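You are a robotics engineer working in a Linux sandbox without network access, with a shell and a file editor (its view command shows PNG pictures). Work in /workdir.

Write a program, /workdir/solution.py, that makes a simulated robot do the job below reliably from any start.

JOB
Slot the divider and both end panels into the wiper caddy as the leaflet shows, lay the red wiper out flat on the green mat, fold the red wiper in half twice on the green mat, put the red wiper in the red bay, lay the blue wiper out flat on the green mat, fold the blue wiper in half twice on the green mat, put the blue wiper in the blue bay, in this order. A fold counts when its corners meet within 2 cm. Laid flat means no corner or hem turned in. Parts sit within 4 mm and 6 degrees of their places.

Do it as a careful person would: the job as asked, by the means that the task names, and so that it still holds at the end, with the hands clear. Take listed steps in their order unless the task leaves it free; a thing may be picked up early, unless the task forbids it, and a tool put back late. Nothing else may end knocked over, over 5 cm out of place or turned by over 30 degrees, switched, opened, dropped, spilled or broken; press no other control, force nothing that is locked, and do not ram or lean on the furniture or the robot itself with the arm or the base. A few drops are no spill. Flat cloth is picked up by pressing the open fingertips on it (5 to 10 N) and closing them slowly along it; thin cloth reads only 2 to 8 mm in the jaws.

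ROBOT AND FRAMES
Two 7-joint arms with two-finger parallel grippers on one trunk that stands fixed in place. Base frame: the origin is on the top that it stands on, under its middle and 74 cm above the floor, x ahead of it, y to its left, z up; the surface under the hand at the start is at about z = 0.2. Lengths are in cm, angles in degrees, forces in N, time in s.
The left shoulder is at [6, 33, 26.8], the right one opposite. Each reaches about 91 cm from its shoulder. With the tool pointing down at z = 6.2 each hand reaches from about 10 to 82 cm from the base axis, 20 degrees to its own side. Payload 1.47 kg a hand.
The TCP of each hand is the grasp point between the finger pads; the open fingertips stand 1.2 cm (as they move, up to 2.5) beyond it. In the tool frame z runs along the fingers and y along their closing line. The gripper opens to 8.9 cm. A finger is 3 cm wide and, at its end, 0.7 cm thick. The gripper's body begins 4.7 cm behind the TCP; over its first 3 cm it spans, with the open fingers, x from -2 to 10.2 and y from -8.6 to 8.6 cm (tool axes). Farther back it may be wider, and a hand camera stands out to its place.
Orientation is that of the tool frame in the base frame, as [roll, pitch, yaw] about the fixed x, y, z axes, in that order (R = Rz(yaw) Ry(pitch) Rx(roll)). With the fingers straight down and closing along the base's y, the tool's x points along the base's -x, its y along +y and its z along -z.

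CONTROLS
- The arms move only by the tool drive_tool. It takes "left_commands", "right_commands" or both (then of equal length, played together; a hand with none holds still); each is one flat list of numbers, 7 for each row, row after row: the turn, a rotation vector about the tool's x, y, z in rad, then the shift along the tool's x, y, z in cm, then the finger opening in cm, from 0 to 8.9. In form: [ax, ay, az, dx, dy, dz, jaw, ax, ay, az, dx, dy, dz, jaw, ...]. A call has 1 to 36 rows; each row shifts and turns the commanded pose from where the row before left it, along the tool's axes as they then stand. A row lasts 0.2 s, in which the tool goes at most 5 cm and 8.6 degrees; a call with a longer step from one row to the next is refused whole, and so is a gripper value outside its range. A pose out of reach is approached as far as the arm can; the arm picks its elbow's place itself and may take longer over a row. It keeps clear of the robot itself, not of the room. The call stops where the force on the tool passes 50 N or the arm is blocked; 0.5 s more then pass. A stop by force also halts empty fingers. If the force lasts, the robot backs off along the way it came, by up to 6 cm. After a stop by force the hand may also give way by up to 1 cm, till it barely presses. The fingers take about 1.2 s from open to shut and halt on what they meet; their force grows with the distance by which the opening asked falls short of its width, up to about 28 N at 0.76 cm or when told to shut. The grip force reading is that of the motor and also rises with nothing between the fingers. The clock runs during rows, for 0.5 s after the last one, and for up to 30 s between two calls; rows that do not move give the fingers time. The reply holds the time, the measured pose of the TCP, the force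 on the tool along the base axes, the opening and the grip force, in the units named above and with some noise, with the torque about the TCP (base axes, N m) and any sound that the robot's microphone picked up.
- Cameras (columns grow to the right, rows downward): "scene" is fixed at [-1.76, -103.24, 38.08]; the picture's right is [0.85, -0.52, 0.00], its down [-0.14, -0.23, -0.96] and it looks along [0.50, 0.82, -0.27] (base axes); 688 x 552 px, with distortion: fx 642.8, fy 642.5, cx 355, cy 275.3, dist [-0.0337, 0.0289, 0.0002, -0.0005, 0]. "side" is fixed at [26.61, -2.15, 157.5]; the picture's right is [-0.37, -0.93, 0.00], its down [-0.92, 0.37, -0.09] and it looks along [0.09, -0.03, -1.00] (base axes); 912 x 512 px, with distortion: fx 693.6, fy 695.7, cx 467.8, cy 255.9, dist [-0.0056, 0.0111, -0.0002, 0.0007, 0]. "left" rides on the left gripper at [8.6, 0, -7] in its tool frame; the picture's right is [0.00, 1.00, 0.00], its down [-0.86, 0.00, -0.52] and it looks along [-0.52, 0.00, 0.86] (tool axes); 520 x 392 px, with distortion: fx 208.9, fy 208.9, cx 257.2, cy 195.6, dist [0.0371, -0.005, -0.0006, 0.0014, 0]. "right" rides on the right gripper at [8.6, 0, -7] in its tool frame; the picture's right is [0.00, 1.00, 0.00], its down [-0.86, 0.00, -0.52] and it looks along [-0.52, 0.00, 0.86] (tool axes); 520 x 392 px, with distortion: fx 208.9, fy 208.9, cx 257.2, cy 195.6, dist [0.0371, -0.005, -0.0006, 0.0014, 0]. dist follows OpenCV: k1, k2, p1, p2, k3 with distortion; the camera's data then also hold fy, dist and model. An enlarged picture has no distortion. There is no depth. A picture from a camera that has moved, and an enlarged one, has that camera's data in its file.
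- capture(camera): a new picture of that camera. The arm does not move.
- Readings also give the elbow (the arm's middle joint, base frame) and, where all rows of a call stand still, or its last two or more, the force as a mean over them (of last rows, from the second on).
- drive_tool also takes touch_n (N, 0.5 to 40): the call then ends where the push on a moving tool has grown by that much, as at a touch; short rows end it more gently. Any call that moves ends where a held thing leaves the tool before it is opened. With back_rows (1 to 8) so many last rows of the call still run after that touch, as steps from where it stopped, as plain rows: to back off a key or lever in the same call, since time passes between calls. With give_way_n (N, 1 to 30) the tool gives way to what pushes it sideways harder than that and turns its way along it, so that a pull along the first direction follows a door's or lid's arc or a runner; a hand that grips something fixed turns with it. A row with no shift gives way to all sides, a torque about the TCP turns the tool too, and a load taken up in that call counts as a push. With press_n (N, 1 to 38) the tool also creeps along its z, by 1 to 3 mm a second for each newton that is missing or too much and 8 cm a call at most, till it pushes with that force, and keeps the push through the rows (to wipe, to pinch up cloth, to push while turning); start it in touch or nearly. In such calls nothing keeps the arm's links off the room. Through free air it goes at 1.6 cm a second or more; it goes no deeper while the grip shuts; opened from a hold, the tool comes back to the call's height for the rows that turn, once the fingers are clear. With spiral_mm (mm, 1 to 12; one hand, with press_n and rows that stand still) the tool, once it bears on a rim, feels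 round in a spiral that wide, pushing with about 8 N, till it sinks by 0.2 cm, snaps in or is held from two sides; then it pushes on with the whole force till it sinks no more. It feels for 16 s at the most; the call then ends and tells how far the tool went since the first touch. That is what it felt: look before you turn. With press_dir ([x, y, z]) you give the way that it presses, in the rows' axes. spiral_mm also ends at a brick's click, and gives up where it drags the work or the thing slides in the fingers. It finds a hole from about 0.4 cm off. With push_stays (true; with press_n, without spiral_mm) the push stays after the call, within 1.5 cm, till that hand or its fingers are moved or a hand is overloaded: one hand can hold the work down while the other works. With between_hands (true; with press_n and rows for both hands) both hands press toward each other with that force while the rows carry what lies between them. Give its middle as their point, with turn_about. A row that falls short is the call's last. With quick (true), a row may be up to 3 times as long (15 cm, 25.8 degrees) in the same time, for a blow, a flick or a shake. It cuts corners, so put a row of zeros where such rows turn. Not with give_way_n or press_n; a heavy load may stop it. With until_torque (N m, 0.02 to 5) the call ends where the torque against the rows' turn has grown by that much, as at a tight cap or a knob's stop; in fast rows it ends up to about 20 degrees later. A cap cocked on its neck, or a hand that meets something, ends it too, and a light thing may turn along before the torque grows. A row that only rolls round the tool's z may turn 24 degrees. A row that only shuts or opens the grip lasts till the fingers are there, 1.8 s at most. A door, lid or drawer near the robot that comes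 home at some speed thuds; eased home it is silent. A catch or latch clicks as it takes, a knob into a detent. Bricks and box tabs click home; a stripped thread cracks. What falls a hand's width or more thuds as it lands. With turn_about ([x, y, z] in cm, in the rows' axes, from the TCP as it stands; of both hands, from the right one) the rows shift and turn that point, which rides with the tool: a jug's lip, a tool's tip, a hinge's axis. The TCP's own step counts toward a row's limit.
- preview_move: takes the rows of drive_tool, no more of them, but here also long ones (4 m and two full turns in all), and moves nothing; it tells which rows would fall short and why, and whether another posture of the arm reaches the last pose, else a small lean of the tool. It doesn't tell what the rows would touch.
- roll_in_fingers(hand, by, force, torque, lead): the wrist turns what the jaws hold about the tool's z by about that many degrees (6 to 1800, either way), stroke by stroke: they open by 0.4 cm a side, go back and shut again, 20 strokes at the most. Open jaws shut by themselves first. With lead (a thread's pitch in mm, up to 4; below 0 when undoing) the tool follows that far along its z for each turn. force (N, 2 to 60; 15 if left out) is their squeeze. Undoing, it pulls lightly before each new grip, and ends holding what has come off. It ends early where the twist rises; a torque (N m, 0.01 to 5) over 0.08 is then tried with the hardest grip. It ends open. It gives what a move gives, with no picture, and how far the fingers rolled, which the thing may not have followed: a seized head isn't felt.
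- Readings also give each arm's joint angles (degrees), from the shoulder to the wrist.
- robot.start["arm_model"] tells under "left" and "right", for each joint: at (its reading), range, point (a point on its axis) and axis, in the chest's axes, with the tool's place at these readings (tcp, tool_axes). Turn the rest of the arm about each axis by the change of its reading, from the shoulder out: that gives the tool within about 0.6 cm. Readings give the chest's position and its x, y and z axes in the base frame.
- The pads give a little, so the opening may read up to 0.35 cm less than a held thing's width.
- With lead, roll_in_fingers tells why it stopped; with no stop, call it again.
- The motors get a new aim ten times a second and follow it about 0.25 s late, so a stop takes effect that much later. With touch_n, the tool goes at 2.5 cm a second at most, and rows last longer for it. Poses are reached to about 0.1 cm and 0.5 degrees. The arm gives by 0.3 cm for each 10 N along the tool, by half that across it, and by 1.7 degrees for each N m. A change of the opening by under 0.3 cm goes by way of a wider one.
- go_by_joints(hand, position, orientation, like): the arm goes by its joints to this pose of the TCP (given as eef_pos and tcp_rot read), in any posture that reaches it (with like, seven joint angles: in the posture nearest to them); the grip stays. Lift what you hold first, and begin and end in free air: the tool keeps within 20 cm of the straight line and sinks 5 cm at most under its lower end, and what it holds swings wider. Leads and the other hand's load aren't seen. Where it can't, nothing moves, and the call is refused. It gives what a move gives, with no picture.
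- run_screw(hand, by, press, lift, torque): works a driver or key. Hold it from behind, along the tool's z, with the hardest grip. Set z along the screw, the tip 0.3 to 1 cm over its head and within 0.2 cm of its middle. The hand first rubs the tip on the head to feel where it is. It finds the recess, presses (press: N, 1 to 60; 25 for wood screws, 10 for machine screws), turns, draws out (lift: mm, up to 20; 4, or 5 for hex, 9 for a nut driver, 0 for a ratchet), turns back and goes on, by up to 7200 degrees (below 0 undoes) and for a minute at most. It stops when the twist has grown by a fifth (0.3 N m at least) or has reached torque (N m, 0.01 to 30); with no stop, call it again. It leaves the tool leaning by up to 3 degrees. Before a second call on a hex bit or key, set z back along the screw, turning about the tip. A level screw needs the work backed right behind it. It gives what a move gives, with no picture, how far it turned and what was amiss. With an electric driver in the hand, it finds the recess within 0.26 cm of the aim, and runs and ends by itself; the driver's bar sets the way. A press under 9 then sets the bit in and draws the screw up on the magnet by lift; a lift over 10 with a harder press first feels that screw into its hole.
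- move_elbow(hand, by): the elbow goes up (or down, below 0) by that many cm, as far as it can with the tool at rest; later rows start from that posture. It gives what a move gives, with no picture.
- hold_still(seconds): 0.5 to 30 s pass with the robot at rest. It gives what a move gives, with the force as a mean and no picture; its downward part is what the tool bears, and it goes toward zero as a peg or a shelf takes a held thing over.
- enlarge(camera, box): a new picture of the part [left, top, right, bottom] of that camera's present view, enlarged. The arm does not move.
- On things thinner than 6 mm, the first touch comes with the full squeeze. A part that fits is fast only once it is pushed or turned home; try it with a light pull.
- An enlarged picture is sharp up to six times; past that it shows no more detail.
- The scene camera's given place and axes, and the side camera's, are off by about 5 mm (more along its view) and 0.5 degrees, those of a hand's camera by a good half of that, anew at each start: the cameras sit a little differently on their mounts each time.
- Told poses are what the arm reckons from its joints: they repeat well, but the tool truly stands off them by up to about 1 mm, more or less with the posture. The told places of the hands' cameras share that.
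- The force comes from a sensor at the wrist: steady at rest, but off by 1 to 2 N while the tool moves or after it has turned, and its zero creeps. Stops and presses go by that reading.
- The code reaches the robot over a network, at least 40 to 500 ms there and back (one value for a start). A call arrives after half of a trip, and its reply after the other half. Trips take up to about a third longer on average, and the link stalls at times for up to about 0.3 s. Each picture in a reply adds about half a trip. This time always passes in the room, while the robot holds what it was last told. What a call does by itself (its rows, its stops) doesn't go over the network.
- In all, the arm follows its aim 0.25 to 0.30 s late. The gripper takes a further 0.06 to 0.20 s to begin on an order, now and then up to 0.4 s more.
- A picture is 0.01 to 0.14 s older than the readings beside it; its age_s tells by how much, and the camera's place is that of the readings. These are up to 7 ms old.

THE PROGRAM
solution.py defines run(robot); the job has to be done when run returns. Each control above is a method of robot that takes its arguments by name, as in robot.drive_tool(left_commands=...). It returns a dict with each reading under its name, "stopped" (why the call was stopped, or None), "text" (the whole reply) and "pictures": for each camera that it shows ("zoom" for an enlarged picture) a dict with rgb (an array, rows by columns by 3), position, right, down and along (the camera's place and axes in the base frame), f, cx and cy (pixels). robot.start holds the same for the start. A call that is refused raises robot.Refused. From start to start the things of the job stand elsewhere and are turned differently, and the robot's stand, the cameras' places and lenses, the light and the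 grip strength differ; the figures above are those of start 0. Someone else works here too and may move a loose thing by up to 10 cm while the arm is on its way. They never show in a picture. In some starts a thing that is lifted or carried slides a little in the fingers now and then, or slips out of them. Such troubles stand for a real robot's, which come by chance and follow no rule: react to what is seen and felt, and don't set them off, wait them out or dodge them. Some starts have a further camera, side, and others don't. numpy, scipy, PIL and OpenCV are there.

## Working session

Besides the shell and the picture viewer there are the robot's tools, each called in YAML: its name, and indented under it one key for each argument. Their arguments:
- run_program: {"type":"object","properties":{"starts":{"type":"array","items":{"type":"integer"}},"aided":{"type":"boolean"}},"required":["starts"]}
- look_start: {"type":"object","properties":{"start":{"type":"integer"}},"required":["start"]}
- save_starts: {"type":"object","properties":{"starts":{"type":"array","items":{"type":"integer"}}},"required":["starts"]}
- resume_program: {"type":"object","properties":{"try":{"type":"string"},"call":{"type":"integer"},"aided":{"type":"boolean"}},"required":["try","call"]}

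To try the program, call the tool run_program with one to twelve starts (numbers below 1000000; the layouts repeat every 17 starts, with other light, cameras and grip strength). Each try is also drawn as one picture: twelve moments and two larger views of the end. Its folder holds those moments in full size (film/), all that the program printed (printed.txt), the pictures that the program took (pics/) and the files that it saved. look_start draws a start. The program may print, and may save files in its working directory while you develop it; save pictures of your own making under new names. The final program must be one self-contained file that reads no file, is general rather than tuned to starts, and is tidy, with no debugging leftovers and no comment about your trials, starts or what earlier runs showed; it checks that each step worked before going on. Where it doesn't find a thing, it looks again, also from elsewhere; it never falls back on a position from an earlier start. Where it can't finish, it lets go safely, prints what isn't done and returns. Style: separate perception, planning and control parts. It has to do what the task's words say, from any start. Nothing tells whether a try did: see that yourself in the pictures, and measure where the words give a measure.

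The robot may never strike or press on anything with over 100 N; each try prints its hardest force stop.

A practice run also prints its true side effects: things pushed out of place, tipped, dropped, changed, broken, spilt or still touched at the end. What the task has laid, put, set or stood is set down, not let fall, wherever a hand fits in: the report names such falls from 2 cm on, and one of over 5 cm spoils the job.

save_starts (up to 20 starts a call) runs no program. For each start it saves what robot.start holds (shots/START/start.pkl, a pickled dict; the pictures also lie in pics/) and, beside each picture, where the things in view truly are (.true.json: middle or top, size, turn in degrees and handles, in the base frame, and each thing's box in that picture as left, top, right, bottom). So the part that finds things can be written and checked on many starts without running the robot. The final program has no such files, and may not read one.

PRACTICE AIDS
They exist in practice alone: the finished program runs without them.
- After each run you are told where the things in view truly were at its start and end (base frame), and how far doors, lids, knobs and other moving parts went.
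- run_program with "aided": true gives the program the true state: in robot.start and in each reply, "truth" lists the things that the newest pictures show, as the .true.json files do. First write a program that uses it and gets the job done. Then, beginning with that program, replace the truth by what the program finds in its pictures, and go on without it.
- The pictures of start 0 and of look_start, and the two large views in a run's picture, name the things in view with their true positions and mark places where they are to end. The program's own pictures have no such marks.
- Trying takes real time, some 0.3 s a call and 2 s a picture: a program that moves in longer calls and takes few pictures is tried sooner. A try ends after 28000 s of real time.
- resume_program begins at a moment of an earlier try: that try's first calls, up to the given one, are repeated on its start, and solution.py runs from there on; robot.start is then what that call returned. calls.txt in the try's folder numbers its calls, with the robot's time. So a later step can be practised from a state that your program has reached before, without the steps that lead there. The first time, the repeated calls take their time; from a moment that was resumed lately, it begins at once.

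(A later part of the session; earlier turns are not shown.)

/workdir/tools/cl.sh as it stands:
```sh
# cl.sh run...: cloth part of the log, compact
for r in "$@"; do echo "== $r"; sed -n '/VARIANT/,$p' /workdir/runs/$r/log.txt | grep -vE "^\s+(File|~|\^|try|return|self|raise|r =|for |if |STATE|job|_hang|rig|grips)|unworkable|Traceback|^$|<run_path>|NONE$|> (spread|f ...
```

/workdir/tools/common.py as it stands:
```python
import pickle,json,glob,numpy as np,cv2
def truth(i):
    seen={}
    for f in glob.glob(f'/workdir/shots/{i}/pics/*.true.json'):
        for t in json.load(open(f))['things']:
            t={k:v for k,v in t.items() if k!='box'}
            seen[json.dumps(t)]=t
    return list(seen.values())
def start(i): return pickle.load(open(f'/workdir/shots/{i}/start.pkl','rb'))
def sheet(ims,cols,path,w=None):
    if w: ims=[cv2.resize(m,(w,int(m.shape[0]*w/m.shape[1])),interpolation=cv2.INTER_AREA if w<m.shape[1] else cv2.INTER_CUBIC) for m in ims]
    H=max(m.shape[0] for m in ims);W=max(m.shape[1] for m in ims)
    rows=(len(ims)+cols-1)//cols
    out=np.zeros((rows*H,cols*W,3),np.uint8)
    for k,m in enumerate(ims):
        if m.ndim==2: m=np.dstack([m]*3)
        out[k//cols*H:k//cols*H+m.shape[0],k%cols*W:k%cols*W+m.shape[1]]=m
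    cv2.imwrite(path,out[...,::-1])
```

```bash
cd /workdir; W=150 sh tools/cl.sh 028_start9 028_start12 028_start16 | grep -v "preview:" | sed -E 's/ lop \[[^]]*\]?//g; s/ open (False|True) flat/ \1/; s/ T \[\[.*\]\]//'; sed -n '/insert end panel -17.8/,+12p' runs/028_start14/log.txt | head -14 | cut -c1-220
```

```text
== 028_start9

 196.6 VARIANT red 2.5 V1 (-13.0,23.0)
 202.3   see #19 r cover 0.182 dent 5.5 size [4.5,17.2] short 13.5 False False mat False open 0.18 top 7.0
 202.3 > draw_out red
 218.2   EH True press 9.5 rows 1 :: r ok 0.24 w 4.4;
 237.5   see #21 r cover 0.530 dent 8.9 size [5.2,31.8] short 12.4 False False mat True open 0.54 top 3.4
 237.5   plan_spread [25.1,-1.3] [34.5,-34.0] off 0.2 0.5 ang 87 124 hem False turn 16 lean 8 land -16.2 end 8.0
 258.3   EH True press 7.0 rows 1 :: l ok 0.19 w 4.4; r ok 0.24 w 4.4
 266.6   TROUBLE in tauten the wiper slipped from a hand
 266.6   TROUBLE in spread the wiper slipped from a hand
 295.4   see #23 l cover 0.223 dent 2.7 size [12.3,12.5] short 11.8 False False mat True open 0.22 top 5.2
 295.4 > draw_out red
 316.6   EH True press 7.0 rows 9 :: r ok 0.24 w 4.4;
 343.3   see #26 r cover 0.243 dent 4.8 size [9.4,15.3] short 11.6 False False mat True open 0.25 top 4.1
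 343.3   plan_spread [28.3,-16.5] [23.6,-28.9] off 8.0 8.8 ang 117 107 hem True turn -20 lean 0.0 land 15.0 end -14.0
 361.5   EH False press 9.5 rows 9 :: l ok 0.35 w 4.2; r ok 0.40 w 4.2;
 361.5       ! stopped in row 2 (left hand): the arm was blocked (hand on the other arm); the commanded pose is now the measured one
 362.7   TROUBLE in spread stopped in row 2 (left hand): the arm was blocked (hand on the other arm); the commanded pose is now the measured one
 380.6   see #29 l cover 0.240 dent 5.3 size [7.3,17.5] short 12.4 False False mat True open 0.24 top 4.1
 380.6 > draw_out red
 399.7   EH True press 9.5 rows 1 :: r ok 0.88 w 4.4;
 420.9   see #31 r cover 0.416 dent 5.3 size [6.3,31.4] short 11.5 False False mat True open 0.42 top 3.7
 420.9   plan_spread [34.8,-35.6] [35.2,-1.3] off 0.3 2.9 ang 84 100 hem False turn 2 lean 8 land -16.2 end 8.0
 442.0   EH False press 9.5 rows 1 :: l ok 0.29 w 4.4; r ok 0.24 w 4.4;
 449.4   tauten 0.5 gap 29.2
 468.5   see #33 r cover 0.431 dent 9.3 size [4.6,32.2] short 12.2 False False mat True open 0.44 top 3.2
 468.5   plan_spread [29.4,-16.0] [41.6,-34.6] off 0.2 0.7 ang 102 95 hem True turn 32 lean 0.0 land 15.0 end -14.0
 491.9   EH True press 7.0 rows 9 :: l ok 0.24 w 4.2; r ok 0.29 w 4.2;
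 500.1   tauten 1.7 gap 22.9
 519.5   see #35 l cover 0.721 dent 1.5 size [20.4,25.9] short 4.5 False False mat False open 0.71 top 2.6
 519.5   plan_spread [37.5,-21.1] [36.8,3.5] off 0.9 0.2 ang 100 96 hem True turn 2 lean 8 land -16.3 end 11.2
 542.7   EH True press 9.5 rows 9 :: l ok 0.29 w 4.2; r ok 0.19 w 4.2;
 549.6   tauten 0.3 gap 21.7
 569.6   see #37 r cover 0.787 dent 1.3 size [22.3,26.1] short 3.4 False False mat True open 0.79 top 2.7
 569.6   plan_spread [24.1,0.3] [22.7,-25.9] off 0.5 0.2 ang 93 101 hem True turn -4 lean 0.0 land 15.0 end -14.0
 578.0       ! stopped in row 1 (right hand): the force on the tool passed its limit at 50 N (the readings are from after the stop); the commanded pos
 584.3   TROUBLE in spread stopped in row 1 (right hand): the force on the tool passed its limit at 50 N (the readings are from after the stop); the c
 599.3   see #39 r cover 0.721 dent 1.3 size [20.8,25.5] short 4.6 False False mat True open 0.72 top 2.7
 599.3   plan_spread [23.8,-25.8] [45.1,-25.7] off 0.3 3.6 ang 116 113 hem True turn -85 lean 8 land -16.3 end 11.2
 628.4   EH False press 7.0 rows 9 :: l ok 0.99 w 4.2; r ok 0.19 w 4.2;
 636.9   tauten 0.2 gap 18.2
 654.2   see #41 l cover 0.642 dent 1.7 size [22.9,21.2] short 5.3 False False mat True open 0.64 top 3.2
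 654.2   plan_spread [25.3,0.3] [21.9,-20.8] off 0.8 0.6 ang 89 104 hem True turn -10 lean 0.0 land 15.0 end -14.0
 674.1   EH False press 9.5 rows 1 :: l ok 0.24 w 4.2; r ok 0.29 w 4.2;
 683.9   tauten 3.3 gap 24.0
 703.6   see #43 r cover 0.768 dent 1.8 size [21.0,26.9] short 4.3 False False mat True open 0.76 top 2.3
 703.6   plan_spread [38.9,-25.7] [36.4,0.4] off 0.1 1.8 ang 90 115 hem True turn 3 lean 8 land -16.3 end 11.2
 720.4       ! stopped in row 3 (left hand): the held thing left the tool; the commanded pose is now the measured one
 722.1   EH False press 9.5 rows 1 :: l MISS 0.00 w 4.2; r ok 0.29 w 4.2;
 736.2       ! stopped in row 3 (left hand): the held thing left the tool; the commanded pose is now the measured one
 737.8   EH False press 9.5 rows 1 :: l MISS 0.00 w 3.6;
 753.2   EH False press 9.5 rows 1 :: l ok 0.24 w 5.6;
 761.1   tauten 1.7 gap 24.9
 771.1   TROUBLE in flatten the red wiper does not come to lie flat
 778.5   see #45 l cover 0.811 dent 0.6 size [22.3,27.2] short 2.8 False False mat True open 0.8 top 3.3
 778.5 end; real 2582
== 028_start12

 151.6 VARIANT red 0.0 V2 (-13.0,23.0)
 157.3   see #17 l cover 0.186 dent 4.2 size [6.6,15.4] short 12.9 False False mat False open 0.19 top 5.8
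 157.3 > draw_out red
 176.3   EH True press 9.5 rows 9 :: l ok 0.40 w 4.4;
 194.1   see #19 l cover 0.331 dent 4.4 size [7.4,28.7] short 12.2 False False mat True open 0.35 top 3.4
 194.1   plan_spread [40.6,15.6] [30.7,24.1] off 9.6 0.1 ang 105 85 hem True turn 50 lean 8 land -16.9 end 13.1
 214.2   EH True press 7.0 rows 9 :: l ok 0.32 w 4.2; r ok 0.29 w 4.2;
 214.2       ! left hand out of reach,approached as far as the arm can: row 2 (row 2: the arm would meet the other arm; short by 0.8 cm and 1.0 degre
 215.1   TROUBLE in spread stopped in row 2 (left hand): the arm was blocked (hand on the other arm); the commanded pose is now the measured one
 227.7   see #21 r cover 0.303 dent 4.1 size [7.1,28.0] short 12.8 False False mat True open 0.32 top 3.2
 227.7 > draw_out red
 245.4   EH True press 7.0 rows 9 :: l ok 0.40 w 4.4;
 265.2   see #23 l cover 0.315 dent 3.9 size [5.4,27.7] short 12.0 False False mat True open 0.32 top 3.7
 265.2   plan_spread [33.4,21.7] [34.2,-7.7] off 0.3 0.7 ang 91 75 hem True turn 8 lean 0.0 land 14.4 end -14.6
 288.9   EH True press 7.0 rows 9 :: l ok 0.16 w 4.4; r ok 0.45 w 4.4;
 295.8   tauten 1.6 gap 29.4
 315.8   see #26 l cover 0.540 dent 1.2 size [16.7,24.8] short 12.3 False False mat False open 0.55 top 4.0
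 315.8 > draw_out red
 339.1   EH True press 9.5 rows 9 :: r ok 0.29 w 4.4;
 356.7   see #28 r cover 0.470 dent 8.8 size [8.4,27.8] short 10.8 False False mat True open 0.47 top 4.7
 356.7   plan_spread [31.4,-8.5] [46.1,4.9] off 0.3 0.5 ang 98 114 hem True turn -46 lean 8 land -16.9 end 13.1
 376.9   EH True press 7.0 rows 1 :: l ok 0.19 w 4.2; r ok 0.29 w 4
 383.2   tauten 0.0 gap 16.2
 399.0   see #30 r cover 0.782 dent 1.4 size [23.1,24.1] short 4.2 False False mat True open 0.78 top 3.0
 399.0   plan_spread [30.5,19.7] [28.0,-6.5] off 0.2 0.2 ang 93 100 hem True turn -7 lean 0.0 land 14.4 end -14.6
 419.5   EH True press 7.0 rows 9 :: l ok 0.88 w 4.2; r ok 0.29 w 4.2
 426.1   tauten 0.6 gap 23.7
 441.8   see #32 r cover 0.867 dent 1.1 size [23.1,27.5] short 2.4 True False mat False open 0.86 top 3.0
 441.8 > slide_sheet red 6.5
 468.9   see #34 l cover 0.970 dent 1.5 size [27.6,26.8] short 0.6 True False mat True open 0.97 top 1.6
 468.9   plan_spread [51.2,-6.7] [50.4,19.6] off 0.2 0.4 ang 87 80 hem True turn 2 lean 8 land -16.9 end 13.1
 488.2   EH False press 7.0 rows 9 :: l ok 0.32 w 4.2; r ok 0.29 w 4.2;
 494.8   tauten 0.5 gap 24.6
 511.2   see #36 l cover 0.867 dent 0.7 size [23.7,27.8] short 2.2 True False mat True open 0.87 top 2.8
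 511.2 > slide_sheet red -6.335261143495173
 530.8   see #39 r cover 0.990 dent 0.5 size [27.6,27.2] short 0.3 True True mat True open 0.99 top 1.1
 530.8 > fold_once red
 560.6   EH True press 7.0 rows 9 :: l ok 0.16 w 4.2; r ok 0.19 w 4.2
 565.7   tauten 0.4 gap 24.4
 573.2   landed_end #41 [20.8,6.6] -1.6 open 0.64 top 10.8
 587.3   see #43 r cover 0.570 dent 0.5 size [15.4,28.1] short 6.2 False False mat False open 0.56 top 1.8
 587.3    peek fold1 #44 open 0.56 top 1.8
 587.3 > fold_again red
 602.1    peek before_shut #45 open 0.56 top 1.7
 606.9   EH True press 7.0 rows 9 :: l MISS 0.00 w 4.2; r ok 0.19 w 4.0;
 606.9   TROUBLE in fold_again missed
    staged(rig,hold,near,[((n[0] - d,n[1] - d,n[2]),(f[0] - d,f[1] - d,f[2]),r,F) for n,f,r,F in steps])
 606.9 end; real 2133
== 028_start16

 172.6 VARIANT red 2.5 V4 (-13.0,23.0)
 176.7   see #19 l cover 0.163 dent 1.9 size [16.1,7.0] short 13.5 False False mat False open 0.17 top 7.2
 176.7 > draw_out red
 197.7   EH True press 9.5 rows 9 :: l ok 0.53 w 4.4;
 215.9   see #21 l cover 0.384 dent 4.5 size [8.2,26.2] short 10.9 False False mat True open 0.39 top 4.5
 215.9   plan_spread [39.8,10.6] [34.9,-19.8] off 0.1 2.5 ang 86 116 hem False turn -7 lean 8 land -16.3 end 8.0
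 230.0       ! stopped in row 3 (left hand): the held thing left the tool; the commanded pose is now the measured one
 231.5   EH True press 7.0 rows 1 :: l MISS 0.00 w 4.4; r ok 0.36
 246.1   EH True press 7.0 rows 1 :: l ok 0.25 w 3.8;
 253.0   tauten 0.5 gap 25.5
 269.7   see #23 l cover 0.453 dent 2.2 size [14.0,22.6] short 12.0 False False mat True open 0.45 top 3.9
 269.7   plan_spread [46.2,13.5] [32.6,-6.2] off 0.2 0.1 ang 53 96 hem True turn -35 lean 0.0 land 15.0 end -14.0
 289.2   EH False press 9.5 rows 1 :: l ok 0.25 w 4.4; r ok 0.25 w 4.2;
 298.3   tauten 2.5 gap 24.4
 317.0   see #25 l cover 0.799 dent 1.2 size [22.3,26.5] short 3.0 False False mat False open 0.79 top 2.7
 317.0   plan_spread [42.7,-14.2] [42.5,12.3] off 0.2 0.2 ang 89 97 hem True turn 0 lean 8 land -16.3 end 11.2
 336.2   EH True press 9.5 rows 1 :: l ok 0.28 w 4.2; r ok 0.28 w 4.2
 343.3   tauten 0.6 gap 24.0
 360.7   see #27 r cover 0.792 dent 0.3 size [21.7,27.4] short 3.0 False False mat True open 0.8 top 1.2
 360.7   plan_spread [28.1,13.6] [28.2,-13.1] off 0.2 0.1 ang 102 96 hem True turn 0 lean 0.0 land 15.0 end -14.0
 376.1   EH True press 7.0 rows 9 :: l ok 0.25 w 4.2; r ok 0.25 w 4.2;
 383.3   tauten 0.1 gap 23.3
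 402.6   see #29 r cover 0.882 dent 1.0 size [23.9,28.1] short 2.1 True False mat False open 0.85 top 3.0
 402.6 > slide_sheet red 6.157794256367707
 429.8   see #32 l cover 0.898 dent 1.5 size [24.6,27.8] short 1.6 True False mat False open 0.9 top 2.8
 429.8 > slide_sheet red 5.199266087247741
 452.8   see #35 l cover 0.955 dent 1.6 size [26.7,27.0] short 0.8 True False mat True open 0.96 top 1.9
 452.8   plan_spread [48.4,-13.5] [49.0,13.3] off 0.3 0.2 ang 91 93 hem True turn -1 lean 8 land -16.3 end 11.2
 475.7   EH False press 7.0 rows 1 :: l ok 0.25 w 4.2; r ok 0.28 w 4.2;
 482.6   tauten 0.3 gap 24.2
 499.7   see #37 r cover 0.798 dent 0.4 size [21.8,27.5] short 2.9 False False mat True open 0.8 top 1.7
 499.7   plan_spread [27.8,13.0] [28.3,-13.8] off 0.2 0.1 ang 101 97 hem True turn 1 lean 0.0 land 15.0 end -14.0
 515.8   EH False press 7.0 rows 1 :: l ok 0.28 w 4.2; r ok 0.28 w 4.2;
 523.0   tauten 0.1 gap 23.4
 542.1   see #39 r cover 0.863 dent 1.0 size [23.3,28.2] short 2.4 True False mat False open 0.83 top 3.0
 542.1 > slide_sheet red 6.5
 566.8   see #41 l cover 0.967 dent 1.6 size [27.5,26.8] short 0.5 True False mat True open 0.97 top 1.9
 566.8 > slide_sheet red 3.0
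 585.4   see #43 l cover 0.962 dent 1.7 size [27.5,26.7] short 0.6 True False mat True open 0.96 top 1.9
 585.4   plan_spread [52.5,-13.5] [52.7,13.1] off 0.4 0.3 ang 93 93 hem True turn 0 lean 8 land -16.3 end 11.2
 606.8   EH True press 7.0 rows 1 :: l ok 0.25 w 4.2; r ok 0.25 w 4.2;
 614.0   tauten 0.2 gap 24.4
 623.6   TROUBLE in flatten the red wiper does not come to lie flat
 631.4   see #45 r cover 0.800 dent 0.5 size [22.1,27.4] short 2.9 False False mat True open 0.8 top 1.3
 631.4 end; real 2079
 110.6 > insert end panel -17.8
 110.6   plan_transfer right (0, 0, 0.0) pick [20.6, -15.9, 6.7, -153.1] place [23.9, -45.8, 6.1, -270.3]
 115.0   inspect #12 right 0.61 err [0.28, 0.12] -0.1 yaw -153
 125.2       ! stopped in row 29 (right hand): the force on the tool passed its limit at 50 N (the readings are from after the stop); the commanded pose is now the measured one
 131.8   TROUBLE in slot_panel stopped in row 29 (right hand): the force on the tool passed its limit at 50 N (the readings are from after the stop); the commanded pose is now the measured one
 131.8   TROUBLE in insert stopped in row 29 (right hand): the force on the tool passed its limit at 50 N (the readings are from after the stop); the commanded pose is now the measured one
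 131.8 > let_go
 158.6   is_seated #13 False score 0.15 off [-0.48, 0.79] 4.0 caddy [41.74, -45.93] -0.3 TRUE ([41.5, -46.0, 3.0], -90.0) ([20.3, -42.5, 3.6], -87.0, 135)
 158.6 > insert end panel -17.8
 167.4   look_over_mat [21.6, 9.1] -0.3 room 16.2 spot [37.7, -6.3] [('divider', 0.3, [22.1, 27.7])]
 178.5   look_over_mat [21.6, 9.1] -0.3 room 16.2 spot [37.7, -6.3] [('end panel', 0.31, [23.4, 27.3]), ('divider', 0.31, [-0.6, -0.2])]
 189.6   look_over_mat [21.6, 9.1] -0.3 room 16.2 spot [37.7, -6.3] []
 200.5   look_over_mat [21.4, 9.1] -0.3 room 16.4 spot [37.7, -6.3] [('divider', 0.31, [-1.7, -0.4])]
 206.2 > insert end panel -17.8
```

```bash
cd /workdir; cat tools/dv.py tools/zooms.py; python tools/zooms.py 7 280 028_start0 028_start1 028_start3 028_start16
```

```text
import sys,glob,os; sys.path[:0]=['/workdir/tools','/tmp']
from common import *
import m
def load(d):
    D=pickle.load(open(d+'/data.pkl','rb'))
    for e in D: e['pic']['rgb']=cv2.imdecode(e['pic']['rgb'],1)[...,::-1].copy()
    return D
def view(e): return m.View(e['pic'],e['hand'] if e['hand'] in m.HANDS else None,e['err'])
def dirs(p): return [p] if p.startswith('/') else sorted(glob.glob(f'/workdir/runs/{p}*'),key=lambda d:(os.path.basename(d)[:3],int(d.split('start')[-1])))
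def draw(e,label):
    im=e['pic']['rgb'].copy(); v=view(e); T=e['truth'] or []; T=T['things'] if isinstance(T,dict) else T
    if e.get('outline') is not None and not os.environ.get('RAW'):
        for c in m.Outline(e['outline']).corners(): cv2.circle(im,tuple(int(a) for a in v.project(m.lift(c.point,.45))),7,(255,255,255),1)
    for t in T:
        if 'own_corners' in t and not os.environ.get('RAW'):
            for k,c in enumerate(t['own_corners']):
                p=tuple(int(a) for a in v.project(np.array(c))); cv2.circle(im,p,2,(255,255,0),-1); cv2.putText(im,str(k),(p[0]+4,p[1]),0,.45,(255,255,0),1)
    cv2.putText(im,f"{label}#{e['n']}{e['hand'][0]} {e['tag']}",(3,20),0,.7,(255,255,0),2); return im
if __name__=='__main__':
    # dv.py cols width run:selector ...   selector = tags or numbers, comma separated
    ims=[]
    for a in sys.argv[3:]:
        p,sel=a.split(':'); sel=sel.split(',')
        for d in dirs(p):
            if os.path.exists(d+'/data.pkl'): ims+=[draw(e,d.split('start')[-1][-6:]) for e in load(d) if str(e['n']) in sel or e['tag'] in sel or any('-' in s and int(s.split('-')[0])<=e['n']<=int(s.split('-')[1]) for s in sel)]
    print(len(ims)); sheet(ims,int(sys.argv[1]),'/workdir/v/a.png',int(sys.argv[2]))
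import sys; sys.path[:0]=['/workdir/tools','/tmp']
from dv import *
# zooms.py cols width run... : the final picture of each see_wiper
ims=[]
for p in sys.argv[3:]:
    for d in dirs('/workdir/runs/'+p if 'start' in p else p):
        ims+=[draw(e,d.split('start')[-1][-6:]) for e in load(d) if e.get('outline') is not None]
print(len(ims)); sheet(ims,int(sys.argv[1]),'/workdir/v/a.png',int(sys.argv[2]))
36
```

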